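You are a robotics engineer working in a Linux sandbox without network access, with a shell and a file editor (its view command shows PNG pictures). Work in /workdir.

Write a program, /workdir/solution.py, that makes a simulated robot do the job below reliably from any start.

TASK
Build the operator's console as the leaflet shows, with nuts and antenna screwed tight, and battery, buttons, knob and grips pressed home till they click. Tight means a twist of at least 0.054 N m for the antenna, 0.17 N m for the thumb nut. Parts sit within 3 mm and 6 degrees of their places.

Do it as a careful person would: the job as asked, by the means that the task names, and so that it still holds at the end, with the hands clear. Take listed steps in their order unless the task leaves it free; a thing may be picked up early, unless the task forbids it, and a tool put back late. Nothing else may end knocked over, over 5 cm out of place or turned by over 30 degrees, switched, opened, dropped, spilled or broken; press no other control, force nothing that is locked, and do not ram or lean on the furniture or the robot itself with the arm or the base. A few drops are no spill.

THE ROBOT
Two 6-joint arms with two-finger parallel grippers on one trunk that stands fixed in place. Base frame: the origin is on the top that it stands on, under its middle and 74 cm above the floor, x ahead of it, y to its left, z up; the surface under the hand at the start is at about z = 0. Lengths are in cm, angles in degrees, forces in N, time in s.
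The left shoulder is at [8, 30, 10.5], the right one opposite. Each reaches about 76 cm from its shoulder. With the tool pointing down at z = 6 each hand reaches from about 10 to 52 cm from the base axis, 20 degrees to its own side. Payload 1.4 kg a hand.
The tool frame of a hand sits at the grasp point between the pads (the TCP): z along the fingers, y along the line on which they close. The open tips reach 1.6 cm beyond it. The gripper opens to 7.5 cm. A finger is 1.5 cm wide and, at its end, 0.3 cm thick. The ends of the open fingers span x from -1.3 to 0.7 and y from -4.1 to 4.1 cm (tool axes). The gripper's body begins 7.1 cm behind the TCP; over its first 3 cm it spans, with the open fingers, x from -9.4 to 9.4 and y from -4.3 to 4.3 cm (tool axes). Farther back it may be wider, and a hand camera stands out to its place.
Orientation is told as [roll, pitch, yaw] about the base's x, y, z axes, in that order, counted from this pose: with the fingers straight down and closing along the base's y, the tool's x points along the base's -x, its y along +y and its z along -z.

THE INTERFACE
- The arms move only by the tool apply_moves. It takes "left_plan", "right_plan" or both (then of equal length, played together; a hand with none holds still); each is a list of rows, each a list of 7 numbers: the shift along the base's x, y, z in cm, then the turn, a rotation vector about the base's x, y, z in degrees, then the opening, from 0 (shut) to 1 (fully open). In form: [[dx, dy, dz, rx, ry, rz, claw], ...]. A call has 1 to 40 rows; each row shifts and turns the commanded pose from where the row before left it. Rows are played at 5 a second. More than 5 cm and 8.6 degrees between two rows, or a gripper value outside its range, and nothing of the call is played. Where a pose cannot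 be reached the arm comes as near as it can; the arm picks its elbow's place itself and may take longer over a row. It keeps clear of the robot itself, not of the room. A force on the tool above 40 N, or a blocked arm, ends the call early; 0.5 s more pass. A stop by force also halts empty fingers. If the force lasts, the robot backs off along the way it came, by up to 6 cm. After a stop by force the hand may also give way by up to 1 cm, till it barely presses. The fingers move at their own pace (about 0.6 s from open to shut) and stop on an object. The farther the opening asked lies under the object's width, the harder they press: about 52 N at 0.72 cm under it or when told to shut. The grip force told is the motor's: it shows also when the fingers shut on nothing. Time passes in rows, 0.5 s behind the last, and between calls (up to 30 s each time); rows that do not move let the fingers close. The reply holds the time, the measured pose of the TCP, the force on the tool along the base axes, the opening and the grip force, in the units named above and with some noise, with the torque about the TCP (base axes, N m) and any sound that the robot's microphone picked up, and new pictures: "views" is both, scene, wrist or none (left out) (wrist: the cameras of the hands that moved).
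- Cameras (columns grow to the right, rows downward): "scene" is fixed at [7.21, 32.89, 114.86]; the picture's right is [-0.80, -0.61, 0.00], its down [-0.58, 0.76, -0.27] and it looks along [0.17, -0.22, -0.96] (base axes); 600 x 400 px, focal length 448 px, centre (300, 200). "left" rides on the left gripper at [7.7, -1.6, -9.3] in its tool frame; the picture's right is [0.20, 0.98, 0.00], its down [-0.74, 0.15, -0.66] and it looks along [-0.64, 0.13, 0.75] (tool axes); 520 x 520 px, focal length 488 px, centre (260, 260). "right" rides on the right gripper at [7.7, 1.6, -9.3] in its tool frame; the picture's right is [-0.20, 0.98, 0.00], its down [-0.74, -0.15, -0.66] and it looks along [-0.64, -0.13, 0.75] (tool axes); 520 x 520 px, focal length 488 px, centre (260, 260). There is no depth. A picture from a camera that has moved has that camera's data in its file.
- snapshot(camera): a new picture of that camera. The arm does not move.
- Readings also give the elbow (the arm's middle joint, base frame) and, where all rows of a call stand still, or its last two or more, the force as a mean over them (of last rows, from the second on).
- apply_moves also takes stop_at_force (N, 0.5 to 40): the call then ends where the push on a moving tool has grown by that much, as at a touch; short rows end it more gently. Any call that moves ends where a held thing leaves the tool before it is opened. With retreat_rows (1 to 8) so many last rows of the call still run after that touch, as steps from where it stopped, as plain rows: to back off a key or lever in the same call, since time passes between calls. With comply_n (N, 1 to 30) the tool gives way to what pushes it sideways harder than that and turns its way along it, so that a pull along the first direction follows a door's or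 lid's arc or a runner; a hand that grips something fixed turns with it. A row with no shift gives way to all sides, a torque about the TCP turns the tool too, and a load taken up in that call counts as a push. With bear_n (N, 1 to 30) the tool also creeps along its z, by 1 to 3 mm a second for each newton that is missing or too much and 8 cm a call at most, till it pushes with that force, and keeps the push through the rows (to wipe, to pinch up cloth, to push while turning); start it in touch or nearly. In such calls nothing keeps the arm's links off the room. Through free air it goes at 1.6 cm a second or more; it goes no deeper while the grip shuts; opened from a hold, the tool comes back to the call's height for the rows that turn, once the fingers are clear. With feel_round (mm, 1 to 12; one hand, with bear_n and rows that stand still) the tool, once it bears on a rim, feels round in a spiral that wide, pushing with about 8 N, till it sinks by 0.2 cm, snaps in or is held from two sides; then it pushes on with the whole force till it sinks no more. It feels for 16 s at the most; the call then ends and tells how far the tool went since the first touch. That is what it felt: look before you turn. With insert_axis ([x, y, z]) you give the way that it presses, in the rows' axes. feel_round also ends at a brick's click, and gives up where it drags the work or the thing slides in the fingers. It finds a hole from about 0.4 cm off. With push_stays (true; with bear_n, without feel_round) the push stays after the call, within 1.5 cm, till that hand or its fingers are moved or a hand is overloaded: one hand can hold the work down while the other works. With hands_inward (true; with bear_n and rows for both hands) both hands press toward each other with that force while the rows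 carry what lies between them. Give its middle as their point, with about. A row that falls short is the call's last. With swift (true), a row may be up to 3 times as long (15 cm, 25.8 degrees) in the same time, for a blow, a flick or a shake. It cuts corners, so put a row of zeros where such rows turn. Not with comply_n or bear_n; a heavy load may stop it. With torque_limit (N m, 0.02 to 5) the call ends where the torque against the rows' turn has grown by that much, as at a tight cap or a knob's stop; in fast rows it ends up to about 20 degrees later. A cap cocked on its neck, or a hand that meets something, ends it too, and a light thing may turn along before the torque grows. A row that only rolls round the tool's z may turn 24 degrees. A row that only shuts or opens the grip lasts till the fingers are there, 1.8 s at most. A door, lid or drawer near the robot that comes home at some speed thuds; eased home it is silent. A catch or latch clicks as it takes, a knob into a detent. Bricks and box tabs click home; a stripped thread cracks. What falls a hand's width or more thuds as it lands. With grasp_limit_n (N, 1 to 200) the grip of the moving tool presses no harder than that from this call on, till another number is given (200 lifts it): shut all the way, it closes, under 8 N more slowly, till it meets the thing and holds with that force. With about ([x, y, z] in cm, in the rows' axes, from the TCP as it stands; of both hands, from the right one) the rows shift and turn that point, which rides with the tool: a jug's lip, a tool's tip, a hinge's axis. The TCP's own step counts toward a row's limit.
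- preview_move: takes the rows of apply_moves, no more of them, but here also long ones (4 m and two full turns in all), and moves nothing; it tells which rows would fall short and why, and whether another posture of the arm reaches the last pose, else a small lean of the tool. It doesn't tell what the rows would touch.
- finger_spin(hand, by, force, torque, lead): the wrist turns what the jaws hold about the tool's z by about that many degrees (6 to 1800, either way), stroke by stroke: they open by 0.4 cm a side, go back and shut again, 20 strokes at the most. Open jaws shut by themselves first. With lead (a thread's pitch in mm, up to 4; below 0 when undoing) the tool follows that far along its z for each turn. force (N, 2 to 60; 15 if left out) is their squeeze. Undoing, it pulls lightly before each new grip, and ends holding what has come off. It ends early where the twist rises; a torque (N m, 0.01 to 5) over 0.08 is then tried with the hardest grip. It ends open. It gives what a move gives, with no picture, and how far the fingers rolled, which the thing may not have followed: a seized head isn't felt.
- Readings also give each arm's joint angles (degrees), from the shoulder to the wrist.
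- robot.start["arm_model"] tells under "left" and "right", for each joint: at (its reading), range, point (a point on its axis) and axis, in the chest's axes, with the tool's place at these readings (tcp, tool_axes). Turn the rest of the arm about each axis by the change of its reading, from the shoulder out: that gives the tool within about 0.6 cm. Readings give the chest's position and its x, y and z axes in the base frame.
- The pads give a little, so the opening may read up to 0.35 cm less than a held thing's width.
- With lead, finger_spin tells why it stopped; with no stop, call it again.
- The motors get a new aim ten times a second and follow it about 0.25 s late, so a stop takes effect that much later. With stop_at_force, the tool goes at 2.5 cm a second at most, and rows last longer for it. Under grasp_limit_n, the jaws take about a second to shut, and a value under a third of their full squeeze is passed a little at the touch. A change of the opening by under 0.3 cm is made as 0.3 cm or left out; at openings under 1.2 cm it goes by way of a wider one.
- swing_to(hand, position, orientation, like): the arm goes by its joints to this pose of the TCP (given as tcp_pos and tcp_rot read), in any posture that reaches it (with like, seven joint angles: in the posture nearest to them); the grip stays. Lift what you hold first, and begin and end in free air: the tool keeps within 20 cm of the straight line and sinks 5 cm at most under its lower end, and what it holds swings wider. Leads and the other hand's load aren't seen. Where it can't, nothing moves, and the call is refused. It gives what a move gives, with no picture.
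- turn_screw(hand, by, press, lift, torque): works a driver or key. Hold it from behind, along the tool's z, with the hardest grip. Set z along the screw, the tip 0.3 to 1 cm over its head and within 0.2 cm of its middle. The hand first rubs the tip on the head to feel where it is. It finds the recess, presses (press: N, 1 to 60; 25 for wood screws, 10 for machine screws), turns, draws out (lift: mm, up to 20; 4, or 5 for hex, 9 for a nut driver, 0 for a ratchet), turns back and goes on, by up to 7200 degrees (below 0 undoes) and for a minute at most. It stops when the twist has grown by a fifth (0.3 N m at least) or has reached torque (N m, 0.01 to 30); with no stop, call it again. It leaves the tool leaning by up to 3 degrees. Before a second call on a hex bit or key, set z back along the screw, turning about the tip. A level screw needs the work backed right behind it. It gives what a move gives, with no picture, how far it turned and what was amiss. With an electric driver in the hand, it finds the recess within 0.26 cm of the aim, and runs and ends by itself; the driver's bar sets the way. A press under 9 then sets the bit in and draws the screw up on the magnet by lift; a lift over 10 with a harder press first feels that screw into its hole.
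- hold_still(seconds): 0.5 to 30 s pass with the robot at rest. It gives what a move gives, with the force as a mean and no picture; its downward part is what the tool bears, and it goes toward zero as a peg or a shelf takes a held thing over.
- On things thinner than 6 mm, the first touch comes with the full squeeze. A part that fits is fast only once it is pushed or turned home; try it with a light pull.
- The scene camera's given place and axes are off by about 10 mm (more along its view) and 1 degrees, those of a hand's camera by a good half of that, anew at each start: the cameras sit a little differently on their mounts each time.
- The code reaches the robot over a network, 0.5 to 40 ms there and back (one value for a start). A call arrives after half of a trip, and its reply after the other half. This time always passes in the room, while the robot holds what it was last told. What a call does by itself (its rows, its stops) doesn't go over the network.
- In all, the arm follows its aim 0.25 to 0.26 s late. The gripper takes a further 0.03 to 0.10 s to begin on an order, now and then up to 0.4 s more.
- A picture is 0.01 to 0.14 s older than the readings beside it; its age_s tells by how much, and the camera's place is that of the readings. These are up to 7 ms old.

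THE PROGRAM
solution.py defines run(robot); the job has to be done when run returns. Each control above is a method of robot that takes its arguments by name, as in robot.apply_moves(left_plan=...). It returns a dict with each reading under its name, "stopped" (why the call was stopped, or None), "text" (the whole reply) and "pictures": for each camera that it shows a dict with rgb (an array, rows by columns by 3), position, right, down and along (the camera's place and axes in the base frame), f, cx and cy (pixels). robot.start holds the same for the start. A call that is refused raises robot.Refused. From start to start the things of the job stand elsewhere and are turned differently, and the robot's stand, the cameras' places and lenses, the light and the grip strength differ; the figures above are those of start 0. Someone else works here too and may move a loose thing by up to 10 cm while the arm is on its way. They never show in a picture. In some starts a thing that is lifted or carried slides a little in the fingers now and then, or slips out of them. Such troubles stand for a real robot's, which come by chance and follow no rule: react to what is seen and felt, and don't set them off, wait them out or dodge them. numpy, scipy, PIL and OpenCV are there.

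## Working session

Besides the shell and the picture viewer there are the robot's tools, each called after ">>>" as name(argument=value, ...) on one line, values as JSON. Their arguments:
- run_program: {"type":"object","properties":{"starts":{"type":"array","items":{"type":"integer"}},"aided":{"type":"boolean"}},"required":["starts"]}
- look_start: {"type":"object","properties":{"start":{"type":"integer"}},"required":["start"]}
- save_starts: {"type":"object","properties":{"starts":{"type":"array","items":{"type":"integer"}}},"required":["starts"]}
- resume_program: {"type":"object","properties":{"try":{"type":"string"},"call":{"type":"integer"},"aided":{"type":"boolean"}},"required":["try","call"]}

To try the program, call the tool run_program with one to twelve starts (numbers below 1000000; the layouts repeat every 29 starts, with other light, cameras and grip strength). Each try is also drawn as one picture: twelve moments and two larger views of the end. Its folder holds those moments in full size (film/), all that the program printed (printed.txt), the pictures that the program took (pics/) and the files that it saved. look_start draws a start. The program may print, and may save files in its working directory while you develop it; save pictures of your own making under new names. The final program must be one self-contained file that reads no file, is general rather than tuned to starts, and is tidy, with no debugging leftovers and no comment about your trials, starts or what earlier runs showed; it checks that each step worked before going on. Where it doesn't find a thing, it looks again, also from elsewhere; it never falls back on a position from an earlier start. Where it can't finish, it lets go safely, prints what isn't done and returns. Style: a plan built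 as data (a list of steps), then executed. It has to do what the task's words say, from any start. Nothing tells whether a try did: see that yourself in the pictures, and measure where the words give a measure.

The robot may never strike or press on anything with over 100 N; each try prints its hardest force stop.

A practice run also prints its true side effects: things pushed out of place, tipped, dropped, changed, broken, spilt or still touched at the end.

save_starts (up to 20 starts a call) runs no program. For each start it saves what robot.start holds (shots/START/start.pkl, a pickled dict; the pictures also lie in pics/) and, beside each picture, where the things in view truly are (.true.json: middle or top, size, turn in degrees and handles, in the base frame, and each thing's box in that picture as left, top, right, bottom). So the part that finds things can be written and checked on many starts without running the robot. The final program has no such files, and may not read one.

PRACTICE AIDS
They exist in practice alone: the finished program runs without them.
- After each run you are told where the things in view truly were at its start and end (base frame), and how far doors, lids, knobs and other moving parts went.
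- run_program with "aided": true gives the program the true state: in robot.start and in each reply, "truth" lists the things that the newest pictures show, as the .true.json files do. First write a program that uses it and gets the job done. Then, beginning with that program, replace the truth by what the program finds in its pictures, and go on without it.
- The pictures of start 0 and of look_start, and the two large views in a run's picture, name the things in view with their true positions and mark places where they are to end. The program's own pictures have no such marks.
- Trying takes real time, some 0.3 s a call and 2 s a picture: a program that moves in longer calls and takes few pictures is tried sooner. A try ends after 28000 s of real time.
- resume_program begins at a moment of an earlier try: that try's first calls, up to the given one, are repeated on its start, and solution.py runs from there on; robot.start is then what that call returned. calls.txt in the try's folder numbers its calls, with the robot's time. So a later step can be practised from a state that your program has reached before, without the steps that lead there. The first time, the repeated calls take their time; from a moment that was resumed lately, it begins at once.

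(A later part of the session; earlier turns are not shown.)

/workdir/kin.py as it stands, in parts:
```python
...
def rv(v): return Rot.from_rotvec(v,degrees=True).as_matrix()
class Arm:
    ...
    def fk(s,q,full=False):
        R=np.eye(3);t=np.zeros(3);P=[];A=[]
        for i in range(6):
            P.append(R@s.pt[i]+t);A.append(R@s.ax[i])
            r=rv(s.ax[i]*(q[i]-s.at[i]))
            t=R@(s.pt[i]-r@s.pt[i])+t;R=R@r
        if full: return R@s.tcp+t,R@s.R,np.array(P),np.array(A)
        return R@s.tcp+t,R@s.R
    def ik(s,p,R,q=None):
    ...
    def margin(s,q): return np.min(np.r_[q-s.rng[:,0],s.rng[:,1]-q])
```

```bash
cd /workdir; cat > solution.py <<'E'
import numpy as np, cv2, pickle
from scipy.spatial.transform import Rotation as Rot
R0=np.diag([-1.,1,-1])
def rmat(rpy): return Rot.from_euler('xyz',rpy,degrees=True).as_matrix()@R0
def run(robot):
    st=robot.start
    def go(h,p,rpy,claw=1):
        nonlocal st
        dp=np.array(p)-st[h+'_tcp_pos']
        dr=Rot.from_matrix(rmat(rpy)@rmat(st[h+'_tcp_rot']).T).as_rotvec(degrees=True)
        n=int(max(np.linalg.norm(dp)/3,np.linalg.norm(dr)/6))+1
        rows=[[*(dp/n),*(dr/n),claw]]*n+[[0]*6+[claw]]*2
        st=robot.apply_moves(**{h+'_plan':rows},views='wrist')
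        print(p,rpy,st[h+'_tcp_pos'],st[h+'_tcp_rot'],st['stopped'])
    go('right',[40,-25,20],[0,-25,0])
    go('right',[42,-8,20],[0,-25,10])
    go('right',[50,-14,20],[0,-30,0])
    go('right',[52,-14,14],[0,-25,0])
    go('right',[48,-2,14],[0,-25,0])
    go('right',[46,-2,20],[0,-35,0])
    go('right',[32,-14,16],[0,-5,30])
    go('right',[27,-10,13],[0,0,30])
    go('right',[27,-30,15],[0,0,0])
    go('left',[40,25,20],[0,-25,0])
    go('left',[46,8,20],[0,-32,0])
    go('left',[48,8,14],[0,-25,0])
    go('left',[32,14,16],[0,-5,-30])
    go('left',[27,6,13],[0,0,-30])
E
```

```text
(no output)
```

>>> run_program(starts=[1])

```text
start 1: the program ran to its end; ended at 27 s after 14 calls; force stops 0; side effects: none; picture: runs/005_start1/film.png
truly, at the start (base frame, cm): circuit board middle [33.3, -39.6, 2.1], turned -67.0 degrees; face panel middle [44.3, 20.6, 1.0], turned -85.0 degrees; radio module middle [43.6, -11.7, 2.3], turned -140.0 degrees; joystick module middle [31.0, 15.0, 3.6], turned 50.0 degrees; dust boot middle [14.8, -17.2, 1.0], turned -149.0 degrees; joystick module middle [12.3, -10.6, 3.6], turned -162.0 degrees; dust boot middle [50.7, -18.8, 1.0], turned 156.0 degrees; battery middle [19.3, 14.8, 1.2], turned 48.0 degrees; antenna middle [50.6, -42.2, 3.1], turned -110.0 degrees; ball grip middle [14.3, 26.8, 1.4], turned -102.0 degrees; thumb nut middle [32.1, 30.8, 0.8], turned -39.0 degrees; ball grip middle [35.3, -56.2, 1.4], turned 130.0 degrees; thumb nut middle [12.5, -48.7, 0.8], turned -42.0 degrees; green button middle [51.7, -61.2, 0.7], turned -153.0 degrees; yellow button middle [31.0, 20.3, 0.7], turned 178.0 degrees; blue button middle [19.6, -43.3, 0.7], turned -123.0 degrees
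truly, at the end (base frame, cm): circuit board middle [33.3, -39.6, 2.1], turned -67.0 degrees; face panel middle [44.3, 20.6, 1.0], turned -85.0 degrees; radio module middle [43.6, -11.7, 2.3], turned -140.0 degrees; joystick module middle [31.0, 15.0, 3.6], turned 50.0 degrees; dust boot middle [14.8, -17.2, 1.0], turned -149.0 degrees; joystick module middle [12.3, -10.6, 3.6], turned -162.0 degrees; dust boot middle [50.7, -18.8, 1.0], turned 156.0 degrees; battery middle [19.3, 14.8, 1.2], turned 48.0 degrees; antenna middle [50.6, -42.2, 3.1], turned -110.0 degrees; ball grip middle [14.3, 26.8, 1.4], turned -102.0 degrees; ball grip middle [35.3, -56.2, 1.4], turned 130.0 degrees; thumb nut middle [12.5, -48.7, 0.8], turned -42.0 degrees; green button middle [51.7, -61.2, 0.7], turned -153.0 degrees; yellow button middle [31.0, 20.3, 0.7], turned 178.0 degrees; blue button middle [19.6, -43.3, 0.7], turned -123.0 degrees; white button middle [29.3, 3.8, 0.7], turned -96.0 degrees
[40, -25, 20] [0, -25, 0] [40.03, -25.06, 19.79] [0.3, -23.9, 0.3] None
[42, -8, 20] [0, -25, 10] [41.96, -8.05, 20.47] [0.2, -26.6, 10.4] None
[50, -14, 20] [0, -30, 0] [49.95, -13.68, 20.27] [0.4, -30.0, -0.4] None
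[52, -14, 14] [0, -25, 0] [51.85, -14.04, 14.52] [-0.6, -25.4, -0.7] None
[48, -2, 14] [0, -25, 0] [48.13, -2.28, 13.62] [0.7, -24.7, 0.9] None
[46, -2, 20] [0, -35, 0] [46.11, -2.02, 18.85] [-1.1, -33.3, 0.3] None
[32, -14, 16] [0, -5, 30] [32.46, -13.36, 16.01] [-0.7, -5.9, 29.2] None
[27, -10, 13] [0, 0, 30] [26.89, -10.78, 13.0] [0.0, 1.1, 30.5] None
[27, -30, 15] [0, 0, 0] [27.03, -29.74, 15.48] [0.1, -1.5, -0.8] None
[40, 25, 20] [0, -25, 0] [39.97, 25.12, 20.02] [-0.2, -23.9, -0.9] None
[46, 8, 20] [0, -32, 0] [45.87, 7.76, 20.19] [-0.9, -33.4, 0.6] None
[48, 8, 14] [0, -25, 0] [48.21, 8.12, 14.01] [0.9, -25.7, 1.1] None
[32, 14, 16] [0, -5, -30] [32.62, 13.99, 15.45] [0.7, -4.3, -29.6] None
[27, 6, 13] [0, 0, -30] [26.37, 6.32, 13.53] [-0.2, -0.2, -31.9] None
```

```bash
cd /workdir; cat > mont.py <<'E'
import sys,cv2,numpy as np
def mont(files,out,cols=3,scale=1,rot=True):
    ims=[]
    for f in files:
        im=cv2.imread(f)
        if rot: im=im[::-1,::-1].copy()
        if scale!=1: im=cv2.resize(im,None,fx=scale,fy=scale,interpolation=cv2.INTER_CUBIC if scale>1 else cv2.INTER_AREA)
        cv2.putText(im,f.split('/')[-1][:-4],(3,14),0,0.5,(0,255,255),1)
        ims.append(im)
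    H=max(i.shape[0] for i in ims);W=max(i.shape[1] for i in ims)
    ims=[np.pad(i,((0,H-i.shape[0]),(0,W-i.shape[1]),(0,0))) for i in ims]
    while len(ims)%cols: ims.append(ims[0]*0)
    cv2.imwrite(out,np.vstack([np.hstack(ims[i:i+cols]) for i in range(0,len(ims),cols)]))
if __name__=='__main__':
    mont(sys.argv[5:],sys.argv[1],int(sys.argv[2]),float(sys.argv[3]),sys.argv[4]=='r')
E
P=runs/005_start1/pics; python3 mont.py tmp/a.png 3 1 r $P/00[2-6]_right.png $P/011_left.png $P/012_left.png $P/008_right.png $P/014_left.png
```

```text
[ WARN:0@0.049] global loadsave.cpp:275 findDecoder imread_('runs/005_start1/pics/011_left.png'): can't open/read file: check file path/integrity
Traceback (most recent call last):
  File "/workdir/mont.py", line 15, in <module>
    mont(sys.argv[5:],sys.argv[1],int(sys.argv[2]),float(sys.argv[3]),sys.argv[4]=='r')
    ~~~~^^^^^^^^^^^^^^^^^^^^^^^^^^^^^^^^^^^^^^^^^^^^^^^^^^^^^^^^^^^^^^^^^^^^^^^^^^^^^^^
  File "/workdir/mont.py", line 6, in mont
    if rot: im=im[::-1,::-1].copy()
               ~~^^^^^^^^^^^
TypeError: 'NoneType' object is not subscriptable
```

View /workdir/tmp/a.png

```text
The path /workdir/tmp/a.png does not exist. Please provide a valid path.
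```

```bash
cd /workdir; P=runs/005_start1/pics; ls $P; ls runs/005_start1 runs/005_start1/film
```

```text
000_left.json
000_left.png
000_right.json
000_right.png
000_scene.json
000_scene.png
001_right.json
001_right.png
002_right.json
002_right.png
003_right.json
003_right.png
005_right.json
005_right.png
006_right.json
006_right.png
007_right.json
007_right.png
009_right.json
009_right.png
010_right.json
010_right.png
011_right.json
011_right.png
013_left.json
013_left.png
014_left.json
014_left.png
015_left.json
015_left.png
017_left.json
017_left.png
018_left.json
018_left.png
runs/005_start1:
calls.txt
film
film.png
pics
printed.txt
solution.py

runs/005_start1/film:
00_0s.png
01_0s.png
02_6s.png
03_6s.png
04_11s.png
05_11s.png
06_17s.png
07_17s.png
08_23s.png
09_23s.png
10_27s.png
11_27s.png
```

```bash
cd /workdir; P=runs/005_start1/pics; python3 mont.py tmp/a.png 3 1 r $P/00[23567]_right.png $P/014_left.png $P/015_left.png $P/010_right.png $P/018_left.png
```

```text
(no output)
```

View /workdir/tmp/a.png

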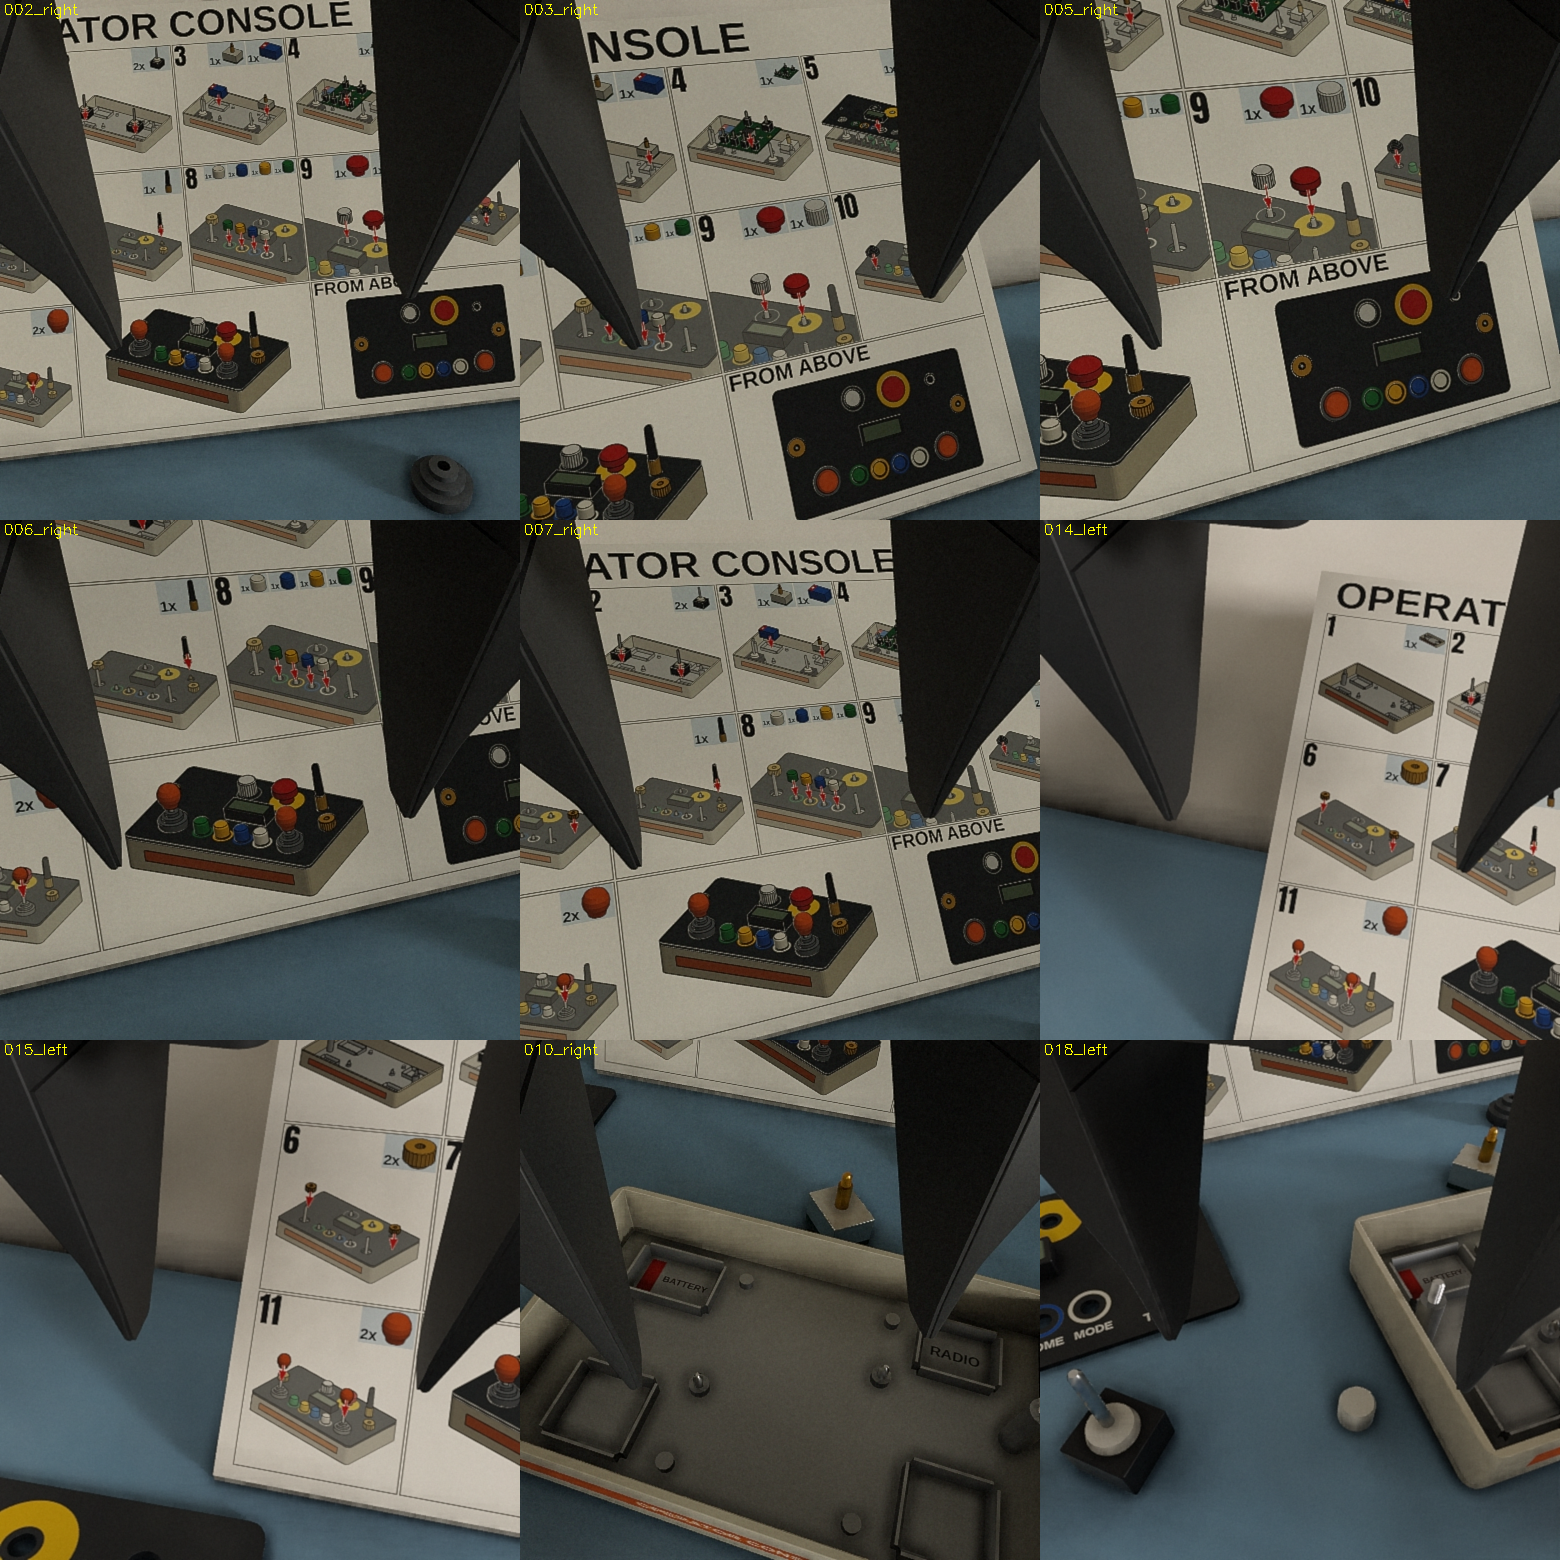

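View /workdir/runs/005_start1/film.png

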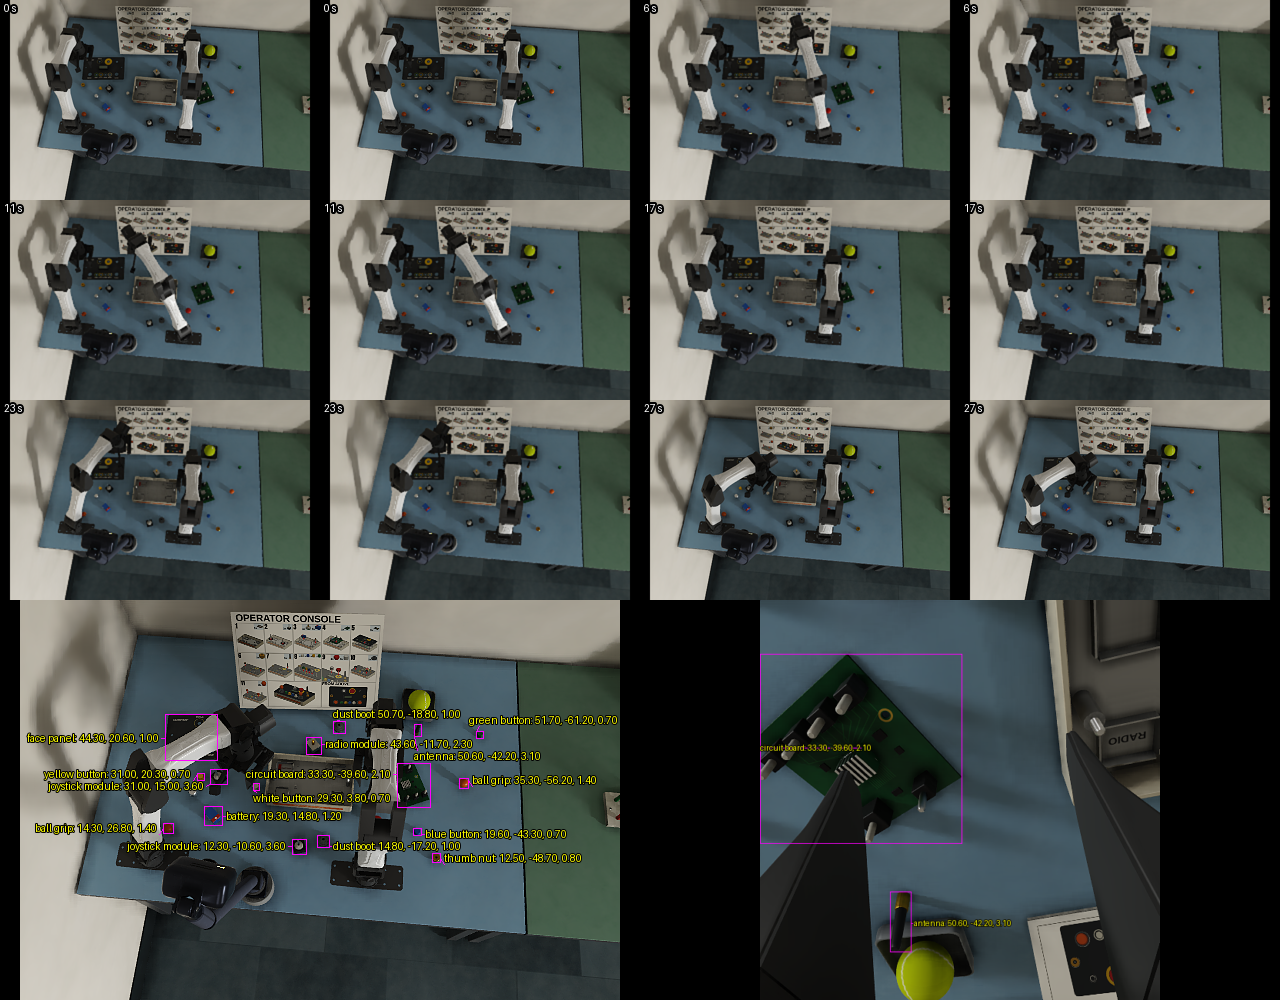

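```bash
cd /workdir; cat > solution.py <<'E'
import numpy as np, cv2, pickle, time, os
def run(robot):
    t0=time.time(); print('t0',t0, os.getcwd(), os.cpu_count(), os.path.exists('/workdir/kin.py'))
    h='right'
    def mv(rows,**k):
        t=time.time()
        st=robot.apply_moves(**{h+'_plan':rows},**k)
        print(np.round(np.sum(rows,0)[:6],2).tolist(),st[h+'_tcp_pos'],st[h+'_tcp_rot'],st[h+'_force'],st[h+'_joint angles'],st['clock'],round(time.time()-t,2))
        return st
    Z=[0]*6+[1]
    mv([Z]);mv([Z]*5)
    for ax in range(3):
        for sgn in (1,-1):
            for i in range(5):
                r=list(Z);r[ax]=0.2*sgn
                mv([r])
    st=mv([Z]*40)
    mv([Z],views='wrist');mv([Z],views='both')
    t=time.time();s=robot.snapshot(camera='left');print(time.time()-t, s.keys(), s['text'])
    t=time.time();s=robot.snapshot(camera='scene');print(time.time()-t)
    print(robot.preview_move(right_plan=[[0,0,10,0,0,0,1]]))
    print(repr(st['right_tcp_pos']), dir(robot))
    print('t1',time.time())
E
```

```text
(no output)
```

>>> run_program(starts=[1,2,3])

```text
start 1: the program ran to its end; ended at 35 s after 38 calls; force stops 0; side effects: none; picture: runs/006_start1/film.png
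truly, at the start (base frame, cm): circuit board middle [33.3, -39.6, 2.1], turned -67.0 degrees; face panel middle [44.3, 20.6, 1.0], turned -85.0 degrees; radio module middle [43.6, -11.7, 2.3], turned -140.0 degrees; joystick module middle [31.0, 15.0, 3.6], turned 50.0 degrees; dust boot middle [14.8, -17.2, 1.0], turned -149.0 degrees; joystick module middle [12.3, -10.6, 3.6], turned -162.0 degrees; dust boot middle [50.7, -18.8, 1.0], turned 156.0 degrees; battery middle [19.3, 14.8, 1.2], turned 48.0 degrees; antenna middle [50.6, -42.2, 3.1], turned -110.0 degrees; ball grip middle [14.3, 26.8, 1.4], turned -102.0 degrees; thumb nut middle [32.1, 30.8, 0.8], turned -39.0 degrees; ball grip middle [35.3, -56.2, 1.4], turned 130.0 degrees; thumb nut middle [12.5, -48.7, 0.8], turned -42.0 degrees; green button middle [51.7, -61.2, 0.7], turned -153.0 degrees; yellow button middle [31.0, 20.3, 0.7], turned 178.0 degrees; blue button middle [19.6, -43.3, 0.7], turned -123.0 degrees
truly, at the end (base frame, cm): circuit board middle [33.3, -39.6, 2.1], turned -67.0 degrees; face panel middle [44.3, 20.6, 1.0], turned -85.0 degrees; radio module middle [43.6, -11.7, 2.3], turned -140.0 degrees; joystick module middle [31.0, 15.0, 3.6], turned 50.0 degrees; dust boot middle [14.8, -17.2, 1.0], turned -149.0 degrees; joystick module middle [12.3, -10.6, 3.6], turned -162.0 degrees; dust boot middle [50.7, -18.8, 1.0], turned 156.0 degrees; battery middle [19.3, 14.8, 1.2], turned 48.0 degrees; antenna middle [50.6, -42.2, 3.1], turned -110.0 degrees; ball grip middle [14.3, 26.8, 1.4], turned -102.0 degrees; thumb nut middle [32.1, 30.8, 0.8], turned -39.0 degrees; ball grip middle [35.3, -56.2, 1.4], turned 130.0 degrees; thumb nut middle [12.5, -48.7, 0.8], turned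 -42.0 degrees; green button middle [51.7, -61.2, 0.7], turned -153.0 degrees; yellow button middle [31.0, 20.3, 0.7], turned 178.0 degrees; blue button middle [19.6, -43.3, 0.7], turned -123.0 degrees
9.3, 1.5] 19.3 0.59
[0.0, 0.0, 0.2, 0.0, 0.0, 0.0] [39.57, -29.08, 11.83] [0.6, 2.7, -0.4] [0.1, 0.7, -2.6] [1.1, 26.9, 0.0, 73.3, 82.6, 89.3, 1.5] 20.0 0.66
[0.0, 0.0, 0.2, 0.0, 0.0, 0.0] [39.68, -29.08, 12.16] [0.6, 2.4, -0.4] [-1.5, 0.5, -1.1] [1.1, 26.9, 0.0, 72.5, 83.0, 89.3, 1.5] 20.8 0.67
[0.0, 0.0, -0.2, 0.0, 0.0, 0.0] [39.65, -29.09, 12.18] [0.6, 2.5, -0.4] [0.2, 1.1, -0.9] [1.0, 26.9, 0.0, 72.4, 83.2, 89.3, 1.5] 21.5 1.1
[0.0, 0.0, -0.2, 0.0, 0.0, 0.0] [39.67, -29.1, 12.17] [0.6, 2.4, -0.4] [1.0, 1.2, 0.1] [1.0, 26.9, 0.0, 72.4, 83.1, 89.3, 1.5] 22.2 0.74
[0.0, 0.0, -0.2, 0.0, 0.0, 0.0] [39.73, -29.1, 12.16] [0.6, 2.3, -0.4] [2.9, 0.3, 0.9] [1.0, 26.9, 0.0, 72.4, 83.0, 89.3, 1.5] 23.0 0.66
[0.0, 0.0, -0.2, 0.0, 0.0, 0.0] [39.84, -29.11, 12.1] [0.6, 2.0, -0.4] [3.1, 0.6, 1.2] [1.0, 26.9, 0.0, 72.5, 82.6, 89.3, 1.5] 23.7 0.75
[0.0, 0.0, -0.2, 0.0, 0.0, 0.0] [39.85, -29.11, 11.94] [0.6, 2.0, -0.5] [3.5, -0.5, 1.6] [1.0, 26.9, 0.0, 72.9, 82.2, 89.3, 1.5] 24.5 0.69
[0, 0, 0, 0, 0, 0] [39.85, -29.15, 11.9] [0.6, 2.0, -0.5] [2.9, 0.8, 1.5] [0.9, 26.8, 0.0, 73.0, 82.1, 89.3, 1.4] 33.0 7.04
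[0, 0, 0, 0, 0, 0] [39.85, -29.15, 11.9] [0.6, 2.0, -0.5] [3.2, 0.9, 1.6] [0.9, 26.8, 0.0, 73.0, 82.1, 89.3, 1.4] 33.8 2.31
[0, 0, 0, 0, 0, 0] [39.85, -29.16, 11.9] [0.6, 2.0, -0.5] [3.3, 0.6, 1.4] [0.9, 26.8, 0.0, 73.1, 82.1, 89.3, 1.4] 34.5 1.97
0.6225032806396484 dict_keys(['stopped', 'text', 'taken', 'pictures']) taken
0.5829823017120361
{'stopped': None, 'text': 'right hand would fall short: row 1 (row 1: joint 4 at its end (1 is at the shoulder); short by 7.4 cm and 0.0 degrees; no clear posture reaches the last pose from here; it does with the tool turned by [0.0, -15.0, 0.0] degrees about the base axes)', 'right hand would fall short': 'row 1 (row 1: joint 4 at its end (1 is at the shoulder); short by 7.4 cm and 0.0 degrees; no clear posture reaches the last pose from here; it does with the tool turned by [0.0, -15.0, 0.0] degrees about the base axes)', 'pictures': {}}
[39.85, -29.15, 11.9] ['Refused', '__class__', '__delattr__', '__dict__', '__dir__', '__doc__', '__eq__', '__firstlineno__', '__format__', '__ge__', '__getattr__', '__getattribute__', '__getstate__', '__gt__', '__hash__', '__init__', '__init_subclass__', '__le__', '__lt__', '__module__', '__ne__', '__new__', '__reduce__', '__reduce_ex__', '__repr__', '__setattr__', '__sizeof__', '__static_attributes__', '__str__', '__subclasshook__', '__weakref__', '_answer', '_n', 'start']
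t1 1798181835.4510427

start 2: the program ran to its end; ended at 34 s after 38 calls; force stops 0; side effects: none; picture: runs/006_start2/film.png
truly, at the start (base frame, cm): circuit board middle [44.8, -34.6, 2.1], turned -178.0 degrees; face panel middle [39.9, 17.9, 1.0], turned -91.0 degrees; radio module middle [46.9, -11.4, 2.3], turned 149.0 degrees; joystick module middle [17.7, 3.5, 3.6], turned 87.0 degrees; dust boot middle [27.0, 16.9, 1.0], turned 179.0 degrees; joystick module middle [11.7, -14.4, 3.6], turned 76.0 degrees; dust boot middle [15.4, -44.0, 1.0], turned -16.0 degrees; battery middle [49.0, -5.1, 1.2], turned -34.0 degrees; antenna middle [30.3, -54.1, 3.1], turned -51.0 degrees; ball grip middle [10.0, 15.2, 1.4], turned 27.0 degrees; thumb nut middle [20.5, -17.5, 0.8], turned 102.0 degrees; thumb nut middle [41.5, -45.7, 0.8], turned 85.0 degrees; green button middle [32.5, -30.1, 0.7], turned 108.0 degrees; yellow button middle [27.8, 4.4, 0.7], turned -60.0 degrees; blue button middle [49.6, -19.3, 0.7], turned -1.0 degrees; white button middle [20.3, -4.4, 0.7], turned -31.0 degrees
truly, at the end (base frame, cm): circuit board middle [44.8, -34.6, 2.1], turned -178.0 degrees; face panel middle [39.9, 17.9, 1.0], turned -91.0 degrees; radio module middle [46.9, -11.4, 2.3], turned 149.0 degrees; joystick module middle [17.7, 3.5, 3.6], turned 87.0 degrees; dust boot middle [27.0, 16.9, 1.0], turned 179.0 degrees; joystick module middle [11.7, -14.4, 3.6], turned 76.0 degrees; dust boot middle [15.4, -44.0, 1.0], turned -16.0 degrees; battery middle [49.0, -5.1, 1.2], turned -34.0 degrees; antenna middle [30.3, -54.1, 3.1], turned -51.0 degrees; ball grip middle [10.0, 15.2, 1.4], turned 27.0 degrees; thumb nut middle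 [20.5, -17.5, 0.8], turned 102.0 degrees; thumb nut middle [41.5, -45.7, 0.8], turned 85.0 degrees; green button middle [32.5, -30.1, 0.7], turned 108.0 degrees; yellow button middle [27.8, 4.4, 0.7], turned -60.0 degrees; blue button middle [49.6, -19.3, 0.7], turned -1.0 degrees; white button middle [20.3, -4.4, 0.7], turned -31.0 degrees
] 18.7 0.77
[0.0, 0.0, 0.2, 0.0, 0.0, 0.0] [39.66, -29.01, 11.95] [0.6, 2.5, -0.4] [-1.3, 0.5, -1.2] [1.1, 26.9, 0.0, 73.0, 82.6, 89.3, 1.6] 19.4 0.81
[0.0, 0.0, 0.2, 0.0, 0.0, 0.0] [39.61, -29.01, 12.18] [0.6, 2.6, -0.4] [-1.2, -0.1, -1.8] [1.1, 26.9, 0.0, 72.4, 83.2, 89.3, 1.6] 20.1 0.8
[0.0, 0.0, -0.2, 0.0, 0.0, 0.0] [39.6, -29.01, 12.2] [0.6, 2.6, -0.4] [-0.3, 1.1, -1.5] [1.1, 26.9, 0.0, 72.4, 83.3, 89.3, 1.6] 20.8 0.83
[0.0, 0.0, -0.2, 0.0, 0.0, 0.0] [39.63, -29.02, 12.19] [0.6, 2.6, -0.5] [-0.2, 0.3, -0.8] [1.1, 26.9, 0.0, 72.4, 83.2, 89.3, 1.6] 21.6 0.92
[0.0, 0.0, -0.2, 0.0, 0.0, 0.0] [39.66, -29.03, 12.18] [0.6, 2.5, -0.4] [1.9, 0.8, 0.6] [1.1, 26.9, 0.0, 72.5, 83.1, 89.3, 1.5] 22.3 1.08
[0.0, 0.0, -0.2, 0.0, 0.0, 0.0] [39.78, -29.05, 12.12] [0.7, 2.2, -0.5] [2.8, 1.0, 0.8] [1.0, 26.9, 0.0, 72.5, 82.8, 89.3, 1.5] 23.0 0.55
[0.0, 0.0, -0.2, 0.0, 0.0, 0.0] [39.82, -29.07, 11.93] [0.7, 2.1, -0.5] [3.1, 1.1, 1.6] [1.0, 26.9, 0.0, 72.9, 82.3, 89.3, 1.5] 23.8 0.67
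[0, 0, 0, 0, 0, 0] [39.81, -29.12, 11.92] [0.7, 2.1, -0.5] [3.4, 1.1, 1.8] [0.9, 26.8, 0.0, 73.1, 82.2, 89.3, 1.5] 32.3 6.19
[0, 0, 0, 0, 0, 0] [39.82, -29.13, 11.94] [0.7, 2.1, -0.5] [2.1, 0.6, 1.6] [0.9, 26.8, 0.0, 73.1, 82.2, 89.3, 1.5] 33.0 1.86
[0, 0, 0, 0, 0, 0] [39.81, -29.13, 11.94] [0.7, 2.1, -0.5] [2.9, 1.2, 2.3] [0.9, 26.8, 0.0, 73.1, 82.2, 89.3, 1.5] 33.7 2.05
0.5932531356811523 dict_keys(['stopped', 'text', 'taken', 'pictures']) taken
0.6734426021575928
{'stopped': None, 'text': 'right hand would fall short: row 1 (row 1: joint 4 at its end (1 is at the shoulder); short by 7.4 cm and 0.0 degrees; no clear posture reaches the last pose from here; it does with the tool turned by [0.0, -15.0, 0.0] degrees about the base axes)', 'right hand would fall short': 'row 1 (row 1: joint 4 at its end (1 is at the shoulder); short by 7.4 cm and 0.0 degrees; no clear posture reaches the last pose from here; it does with the tool turned by [0.0, -15.0, 0.0] degrees about the base axes)', 'pictures': {}}
[39.81, -29.12, 11.92] ['Refused', '__class__', '__delattr__', '__dict__', '__dir__', '__doc__', '__eq__', '__firstlineno__', '__format__', '__ge__', '__getattr__', '__getattribute__', '__getstate__', '__gt__', '__hash__', '__init__', '__init_subclass__', '__le__', '__lt__', '__module__', '__ne__', '__new__', '__reduce__', '__reduce_ex__', '__repr__', '__setattr__', '__sizeof__', '__static_attributes__', '__str__', '__subclasshook__', '__weakref__', '_answer', '_n', 'start']
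t1 1798181833.824542

start 3: the program ran to its end; ended at 35 s after 38 calls; force stops 0; side effects: none; picture: runs/006_start3/film.png
truly, at the start (base frame, cm): circuit board middle [47.7, -34.7, 2.1], turned -102.0 degrees; face panel middle [57.4, 24.9, 1.0], turned 19.0 degrees; radio module middle [45.8, -9.6, 2.3], turned 56.0 degrees; joystick module middle [30.3, 18.0, 3.6], turned 24.0 degrees; dust boot middle [49.9, -2.4, 1.0], turned 6.0 degrees; joystick module middle [12.4, -49.5, 3.6], turned 110.0 degrees; dust boot middle [16.7, -17.3, 1.0], turned -115.0 degrees; battery middle [10.5, 2.3, 1.2], turned -177.0 degrees; antenna middle [42.1, -49.1, 3.1], turned -115.0 degrees; ball grip middle [22.7, 21.8, 1.4], turned -12.0 degrees; thumb nut middle [17.5, -6.1, 0.8], turned -4.0 degrees; ball grip middle [44.9, -58.5, 1.4], turned 9.0 degrees; thumb nut middle [53.0, -22.7, 0.8], turned 166.0 degrees; yellow button middle [44.9, 1.9, 0.7], turned 97.0 degrees; blue button middle [29.7, -38.8, 0.7], turned 28.0 degrees; white button middle [36.6, 10.8, 0.7], turned 41.0 degrees
truly, at the end (base frame, cm): circuit board middle [47.7, -34.7, 2.1], turned -102.0 degrees; face panel middle [57.4, 24.9, 1.0], turned 19.0 degrees; radio module middle [45.8, -9.6, 2.3], turned 56.0 degrees; joystick module middle [30.3, 18.0, 3.6], turned 24.0 degrees; dust boot middle [49.9, -2.4, 1.0], turned 6.0 degrees; joystick module middle [12.4, -49.5, 3.6], turned 110.0 degrees; dust boot middle [16.7, -17.3, 1.0], turned -115.0 degrees; battery middle [10.5, 2.3, 1.2], turned -177.0 degrees; antenna middle [42.1, -49.1, 3.1], turned -115.0 degrees; ball grip middle [22.7, 21.8, 1.4], turned -12.0 degrees; thumb nut middle [17.5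, -6.1, 0.8], turned -4.0 degrees; ball grip middle [44.9, -58.5, 1.4], turned 9.0 degrees; thumb nut middle [53.0, -22.7, 0.8], turned 166.0 degrees; yellow button middle [44.9, 1.9, 0.7], turned 97.0 degrees; white button middle [36.6, 10.8, 0.7], turned 41.0 degrees; dial knob middle [22.9, 33.1, 0.9], turned -135.0 degrees
3, 1.4] 19.5 0.59
[0.0, 0.0, 0.2, 0.0, 0.0, 0.0] [39.65, -29.16, 11.88] [0.6, 2.7, -0.5] [-1.6, 0.4, -1.5] [0.9, 27.1, 0.0, 72.9, 82.7, 89.3, 1.4] 20.3 0.61
[0.0, 0.0, 0.2, 0.0, 0.0, 0.0] [39.67, -29.17, 12.19] [0.6, 2.5, -0.5] [-2.1, 0.6, -1.2] [0.9, 27.0, 0.0, 72.2, 83.3, 89.3, 1.4] 21.0 0.7
[0.0, 0.0, -0.2, 0.0, 0.0, 0.0] [39.67, -29.18, 12.2] [0.6, 2.6, -0.5] [0.4, 0.2, 0.0] [0.9, 27.0, 0.0, 72.1, 83.4, 89.3, 1.4] 21.8 1.08
[0.0, 0.0, -0.2, 0.0, 0.0, 0.0] [39.7, -29.17, 12.2] [0.6, 2.5, -0.5] [2.3, 1.2, 0.3] [0.9, 27.0, 0.0, 72.1, 83.3, 89.3, 1.4] 22.5 0.71
[0.0, 0.0, -0.2, 0.0, 0.0, 0.0] [39.82, -29.15, 12.2] [0.6, 2.2, -0.5] [3.2, 1.3, 1.2] [0.9, 27.0, 0.0, 72.1, 83.0, 89.3, 1.4] 23.3 0.69
[0.0, 0.0, -0.2, 0.0, 0.0, 0.0] [39.85, -29.17, 12.09] [0.6, 2.2, -0.5] [4.6, -0.1, 1.1] [0.9, 27.0, 0.0, 72.4, 82.8, 89.3, 1.4] 24.0 0.77
[0.0, 0.0, -0.2, 0.0, 0.0, 0.0] [39.86, -29.18, 11.91] [0.6, 2.2, -0.5] [3.4, 0.5, 1.3] [0.9, 27.0, 0.0, 72.8, 82.3, 89.3, 1.4] 24.8 0.84
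[0, 0, 0, 0, 0, 0] [39.84, -29.21, 11.89] [0.6, 2.1, -0.5] [2.8, 0.8, 2.0] [0.8, 27.0, 0.0, 72.9, 82.2, 89.3, 1.4] 33.3 7.12
[0, 0, 0, 0, 0, 0] [39.84, -29.22, 11.89] [0.6, 2.1, -0.5] [3.7, 0.5, 0.9] [0.8, 27.0, 0.0, 73.0, 82.2, 89.3, 1.4] 34.0 1.99
[0, 0, 0, 0, 0, 0] [39.84, -29.22, 11.88] [0.6, 2.1, -0.5] [3.1, 0.9, 1.3] [0.8, 26.9, 0.0, 73.0, 82.2, 89.3, 1.4] 34.8 1.79
0.5757944583892822 dict_keys(['stopped', 'text', 'taken', 'pictures']) taken
0.5695524215698242
{'stopped': None, 'text': 'right hand would fall short: row 1 (row 1: joint 4 at its end (1 is at the shoulder); short by 7.5 cm and 0.0 degrees; no clear posture reaches the last pose from here; it does with the tool turned by [0.0, -15.0, 0.0] degrees about the base axes)', 'right hand would fall short': 'row 1 (row 1: joint 4 at its end (1 is at the shoulder); short by 7.5 cm and 0.0 degrees; no clear posture reaches the last pose from here; it does with the tool turned by [0.0, -15.0, 0.0] degrees about the base axes)', 'pictures': {}}
[39.84, -29.21, 11.89] ['Refused', '__class__', '__delattr__', '__dict__', '__dir__', '__doc__', '__eq__', '__firstlineno__', '__format__', '__ge__', '__getattr__', '__getattribute__', '__getstate__', '__gt__', '__hash__', '__init__', '__init_subclass__', '__le__', '__lt__', '__module__', '__ne__', '__new__', '__reduce__', '__reduce_ex__', '__repr__', '__setattr__', '__sizeof__', '__static_attributes__', '__str__', '__subclasshook__', '__weakref__', '_answer', '_n', 'start']
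t1 1798181835.623157
```

```bash
cd /workdir; ls runs; grep -h '^t[01]' runs/00[6-9]*/printed.txt; head -36 runs/006_start1/printed.txt
```

```text
002_start1
004_start1
005_start1
006_start1
006_start2
006_start3
t0 1798181799.9549112 /workdir/runs/006_start1 2 True
t1 1798181835.4510427
t0 1798181799.1962328 /workdir/runs/006_start2 2 True
t1 1798181833.824542
t0 1798181799.1786785 /workdir/runs/006_start3 2 True
t1 1798181835.623157
t0 1798181799.9549112 /workdir/runs/006_start1 2 True
[0, 0, 0, 0, 0, 0] [39.73, -29.35, 12.14] [0.6, 1.2, -0.2] [-1.3, 0.6, -0.7] [0.7, 25.8, 0.0, 73.9, 81.5, 89.3, 0.9] 0.8 0.62
[0, 0, 0, 0, 0, 0] [39.73, -29.35, 12.14] [0.6, 1.2, -0.2] [-0.1, 0.1, 0.1] [0.7, 25.8, 0.0, 73.9, 81.5, 89.3, 0.9] 2.3 1.03
[0.2, 0.0, 0.0, 0.0, 0.0, 0.0] [39.75, -29.33, 12.12] [0.6, 1.2, -0.2] [-1.1, 0.0, 0.0] [0.7, 25.8, 0.0, 73.9, 81.5, 89.3, 0.9] 3.0 0.61
[0.2, 0.0, 0.0, 0.0, 0.0, 0.0] [39.87, -29.36, 12.21] [0.6, 0.9, -0.2] [-4.1, 0.7, -2.0] [0.7, 25.8, 0.0, 73.7, 81.4, 89.3, 0.9] 3.8 0.62
[0.2, 0.0, 0.0, 0.0, 0.0, 0.0] [40.1, -29.31, 12.42] [0.7, 0.3, -0.2] [-4.2, -0.3, -1.3] [0.7, 25.9, 0.0, 73.0, 81.5, 89.3, 0.9] 4.5 0.56
[0.2, 0.0, 0.0, 0.0, 0.0, 0.0] [40.32, -29.36, 12.33] [0.7, 0.5, -0.3] [-4.2, 0.9, -1.8] [0.6, 26.5, 0.0, 72.4, 81.6, 89.3, 0.9] 5.2 0.53
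[0.2, 0.0, 0.0, 0.0, 0.0, 0.0] [40.54, -29.37, 12.44] [0.7, 0.3, -0.3] [-4.1, 0.2, -2.5] [0.6, 26.9, 0.0, 71.4, 82.0, 89.3, 0.9] 6.0 1.14
[-0.2, 0.0, 0.0, 0.0, 0.0, 0.0] [40.56, -29.33, 12.46] [0.7, 0.3, -0.2] [-2.5, 0.0, -0.6] [0.7, 27.0, 0.0, 71.2, 82.1, 89.3, 0.9] 6.7 0.48
[-0.2, 0.0, 0.0, 0.0, 0.0, 0.0] [40.57, -29.33, 12.48] [0.7, 0.3, -0.2] [0.0, -0.5, 0.0] [0.7, 27.0, 0.0, 71.2, 82.1, 89.3, 0.9] 7.5 0.54
[-0.2, 0.0, 0.0, 0.0, 0.0, 0.0] [40.51, -29.34, 12.43] [0.7, 0.5, -0.2] [2.0, 0.2, 1.1] [0.7, 27.0, 0.0, 71.3, 82.1, 89.3, 0.9] 8.2 0.64
[-0.2, 0.0, 0.0, 0.0, 0.0, 0.0] [40.07, -29.36, 12.01] [0.6, 1.7, -0.2] [3.3, 0.4, 0.8] [0.7, 27.0, 0.0, 72.5, 82.2, 89.3, 0.9] 8.9 0.54
[-0.2, 0.0, 0.0, 0.0, 0.0, 0.0] [39.85, -29.35, 11.73] [0.6, 2.3, -0.2] [2.4, 0.2, 1.2] [0.7, 27.0, 0.0, 73.2, 82.0, 89.3, 0.9] 9.7 0.53
[0.0, 0.2, 0.0, 0.0, 0.0, 0.0] [39.82, -29.24, 11.75] [0.6, 2.2, -0.1] [1.7, 0.2, 1.5] [0.8, 27.0, 0.0, 73.2, 82.0, 89.3, 0.9] 10.4 0.67
[0.0, 0.2, 0.0, 0.0, 0.0, 0.0] [39.82, -29.21, 11.75] [0.6, 2.2, -0.1] [2.6, -0.2, 0.4] [0.9, 27.0, 0.0, 73.2, 82.0, 89.3, 1.0] 11.2 1.01
[0.0, 0.2, 0.0, 0.0, 0.0, 0.0] [39.84, -29.17, 11.73] [0.6, 2.2, -0.1] [2.9, -0.7, 1.0] [1.0, 27.0, 0.0, 73.2, 82.0, 89.3, 1.0] 11.9 0.7
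[0.0, 0.2, 0.0, 0.0, 0.0, 0.0] [39.84, -29.0, 11.74] [0.6, 2.2, -0.1] [3.5, 0.2, 0.8] [1.2, 27.0, 0.0, 73.2, 82.0, 89.3, 1.3] 12.6 0.65
[0.0, 0.2, 0.0, 0.0, 0.0, 0.0] [39.87, -28.74, 11.71] [0.6, 2.1, -0.1] [3.9, 0.8, 1.3] [1.6, 27.0, 0.0, 73.2, 81.9, 89.3, 1.6] 13.4 0.56
[0.0, -0.2, 0.0, 0.0, 0.0, 0.0] [39.86, -28.75, 11.72] [0.6, 2.1, -0.1] [2.4, 0.1, 0.9] [1.6, 27.0, 0.0, 73.2, 81.9, 89.3, 1.7] 14.1 0.78
[0.0, -0.2, 0.0, 0.0, 0.0, 0.0] [39.85, -28.81, 11.72] [0.6, 2.2, -0.2] [2.4, -0.1, 0.6] [1.5, 27.0, 0.0, 73.3, 81.9, 89.3, 1.6] 14.9 0.57
[0.0, -0.2, 0.0, 0.0, 0.0, 0.0] [39.85, -28.94, 11.72] [0.6, 2.2, -0.3] [2.3, 0.3, -0.1] [1.2, 27.0, 0.0, 73.3, 81.9, 89.3, 1.6] 15.6 0.7
[0.0, -0.2, 0.0, 0.0, 0.0, 0.0] [39.86, -28.98, 11.73] [0.6, 2.1, -0.4] [3.5, 0.9, 1.8] [1.2, 27.0, 0.0, 73.2, 81.9, 89.3, 1.5] 16.3 1.03
[0.0, -0.2, 0.0, 0.0, 0.0, 0.0] [39.85, -29.01, 11.72] [0.6, 2.1, -0.4] [3.6, 0.9, 1.4] [1.1, 27.0, 0.0, 73.3, 81.9, 89.3, 1.5] 17.1 0.79
[0.0, 0.0, 0.2, 0.0, 0.0, 0.0] [39.82, -29.02, 11.73] [0.6, 2.2, -0.4] [2.2, 0.7, -0.4] [1.1, 27.0, 0.0, 73.3, 81.9, 89.3, 1.5] 17.8 0.75
[0.0, 0.0, 0.2, 0.0, 0.0, 0.0] [39.8, -29.03, 11.75] [0.6, 2.2, -0.4] [1.0, 0.7, -0.8] [1.1, 26.9, 0.0, 73.3, 82.0, 89.3, 1.5] 18.6 0.86
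[0.0, 0.0, 0.2, 0.0, 0.0, 0.0] [39.69, -29.08, 11.81] [0.6, 2.5, -0.4] [-0.4, 1.2, -1.2] [1.1, 26.9, 0.0, 73.3, 82.3, 89.3, 1.5] 19.3 0.59
[0.0, 0.0, 0.2, 0.0, 0.0, 0.0] [39.57, -29.08, 11.83] [0.6, 2.7, -0.4] [0.1, 0.7, -2.6] [1.1, 26.9, 0.0, 73.3, 82.6, 89.3, 1.5] 20.0 0.66
[0.0, 0.0, 0.2, 0.0, 0.0, 0.0] [39.68, -29.08, 12.16] [0.6, 2.4, -0.4] [-1.5, 0.5, -1.1] [1.1, 26.9, 0.0, 72.5, 83.0, 89.3, 1.5] 20.8 0.67
[0.0, 0.0, -0.2, 0.0, 0.0, 0.0] [39.65, -29.09, 12.18] [0.6, 2.5, -0.4] [0.2, 1.1, -0.9] [1.0, 26.9, 0.0, 72.4, 83.2, 89.3, 1.5] 21.5 1.1
[0.0, 0.0, -0.2, 0.0, 0.0, 0.0] [39.67, -29.1, 12.17] [0.6, 2.4, -0.4] [1.0, 1.2, 0.1] [1.0, 26.9, 0.0, 72.4, 83.1, 89.3, 1.5] 22.2 0.74
[0.0, 0.0, -0.2, 0.0, 0.0, 0.0] [39.73, -29.1, 12.16] [0.6, 2.3, -0.4] [2.9, 0.3, 0.9] [1.0, 26.9, 0.0, 72.4, 83.0, 89.3, 1.5] 23.0 0.66
[0.0, 0.0, -0.2, 0.0, 0.0, 0.0] [39.84, -29.11, 12.1] [0.6, 2.0, -0.4] [3.1, 0.6, 1.2] [1.0, 26.9, 0.0, 72.5, 82.6, 89.3, 1.5] 23.7 0.75
[0.0, 0.0, -0.2, 0.0, 0.0, 0.0] [39.85, -29.11, 11.94] [0.6, 2.0, -0.5] [3.5, -0.5, 1.6] [1.0, 26.9, 0.0, 72.9, 82.2, 89.3, 1.5] 24.5 0.69
[0, 0, 0, 0, 0, 0] [39.85, -29.15, 11.9] [0.6, 2.0, -0.5] [2.9, 0.8, 1.5] [0.9, 26.8, 0.0, 73.0, 82.1, 89.3, 1.4] 33.0 7.04
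[0, 0, 0, 0, 0, 0] [39.85, -29.15, 11.9] [0.6, 2.0, -0.5] [3.2, 0.9, 1.6] [0.9, 26.8, 0.0, 73.0, 82.1, 89.3, 1.4] 33.8 2.31
[0, 0, 0, 0, 0, 0] [39.85, -29.16, 11.9] [0.6, 2.0, -0.5] [3.3, 0.6, 1.4] [0.9, 26.8, 0.0, 73.1, 82.1, 89.3, 1.4] 34.5 1.97
```

```bash
cd /workdir; cat > dev.py <<'E'
import numpy as np, pickle, cv2
from kin import *
class Rig:
    def __init__(s,robot):
        s.r=robot; s.st=robot.start; s.log=[]
        ch=np.array(s.st['chest position'])
        s.arm={h:Arm(s.st['arm_model'][h],ch) for h in('left','right')}
        s.cmd={h:(np.array(s.st[h+'_tcp_pos']),rmat(s.st[h+'_tcp_rot'])) for h in s.arm}
        s.claw={h:1. for h in s.arm}
        s.rec('start',s.st)
    def rec(s,tag,st,**k):
        d={k_:v for k_,v in st.items() if k_!='pictures'}
        d['pictures']={c:{**{a:b for a,b in p.items() if a!='rgb'},'png':cv2.imencode('.png',p['rgb'][:,:,::-1])[1]} for c,p in st.get('pictures',{}).items()}
        d['tag']=tag; d['cmd']=dict(s.cmd); d.update(k); s.log.append(d)
    def save(s): pickle.dump(s.log,open('log.pkl','wb'))
    def q(s,h): return np.array(s.st[h+'_joint angles'])[[0,1,3,4,5,6]]
    def rows(s,h,poses,claw=None):
        out=[]
        if claw is not None: s.claw[h]=claw
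        for p,R in poses:
            p0,R0_=s.cmd[h]
            out.append([*(p-p0),*Rot.from_matrix(R@R0_.T).as_rotvec(degrees=True),s.claw[h]])
            s.cmd[h]=(p,R)
        return [[float(x) for x in r] for r in out]
    def play(s,h,poses,tag='',claw=None,**k):
        for i in range(0,len(poses),40):
            last=i+40>=len(poses)
            kk=dict(k)
            if not last: kk.pop('views',None)
            s.st=s.r.apply_moves(**{h+'_plan':s.rows(h,poses[i:i+40],claw)},**kk)
            s.rec(tag,s.st,hand=h,claw=s.claw[h])
        return s.st
    def goq(s,h,q,tag='',hold=1,claw=None,**k):
        a=s.arm[h]; q0,_=a.ik(*s.cmd[h],s.q(h))
        for n in range(1,200):
            ps=[a.fk(q0+(q-q0)*i/n) for i in range(n+1)]
            if all(np.linalg.norm(b[0]-c[0])<4 and Rot.from_matrix(b[1]@c[1].T).magnitude()<np.radians(8) for b,c in zip(ps,ps[1:])): break
        return s.play(h,ps[1:]+[ps[-1]]*hold,tag,claw,**k)
    def low(s,h,q):
        a=s.arm[h]; q0=s.q(h)
        return min(a.fk(q0+(q-q0)*i/10)[0][2] for i in range(11))
E
cat > solution.py <<'E'
import sys; sys.path.insert(0,'/workdir')
from dev import *
def run(robot):
    g=Rig(robot); rng=np.random.default_rng(int(abs(robot.start['pictures']['scene']['position'][0])*100))
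    things={tuple(t['centre']):t for t in robot.start['truth']} if isinstance(robot.start['truth'],list) else None
    if things is None: print(robot.start['truth']); return
    def view(h,target,dist,tag,zmin=11):
        a=g.arm[h]; sg=1 if h=='left' else -1
        cam=np.array([7.7,-1.6*sg,-9.3]); al=np.array([-.64,.13*sg,.75])
        for i in range(400):
            az=np.degrees(np.arctan2(target[1]-30*sg,target[0]-6))
            R=rv([0,0,az])@rv([0,rng.uniform(-30,25),0])@rv([rng.uniform(-30,30),0,0])@rv([0,0,rng.uniform(-110,110)])@R0
            d=rng.uniform(*dist)
            p=target-R@(cam+al*d)
            if p[2]<zmin or p[0]>52 or (p[0]<16 and abs(p[1])<16) or np.hypot(p[0]-6,p[1]-30*sg)<16 or p[1]*sg<-14: continue
            q,e=a.ik(p,R,g.q(h))
            if e<0.01 and a.margin(q)>3 and g.low(h,q)>zmin-1.5:
                g.goq(h,q,tag,views='wrist',claw=1); return
    park={'left':[-20,10,75,70,90,0],'right':[-20,10,75,70,90,0]}
    for h in('left','right'): g.goq(h,np.array(park[h],float))
    g.rec('scene',robot.snapshot(camera='scene'))
    for h in('left','right'):
        sg=1 if h=='left' else -1
        for i in range(14): view(h,np.array([32+rng.uniform(-4,4),-3+rng.uniform(-4,12)*sg,2]),(20,34),'case')
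        for t in things.values():
            if t['centre'][1]*sg>0:
                for i in range(8 if t['name'] in('face panel','circuit board') else 2):
                    view(h,np.array(t['centre'])+(rng.uniform(-4,4,3)*[1,1,0] if t['name']=='face panel' else 0),(19,32) if t['name']=='face panel' else (19,24),t['name'],10.5)
        g.goq(h,np.array(park[h],float))
        for c in(1,.75,.5,.3,.15,0): g.play(h,[g.cmd[h]]*2,'fingers',claw=c,views='wrist')
        g.save()
E
```

```text
(no output)
```

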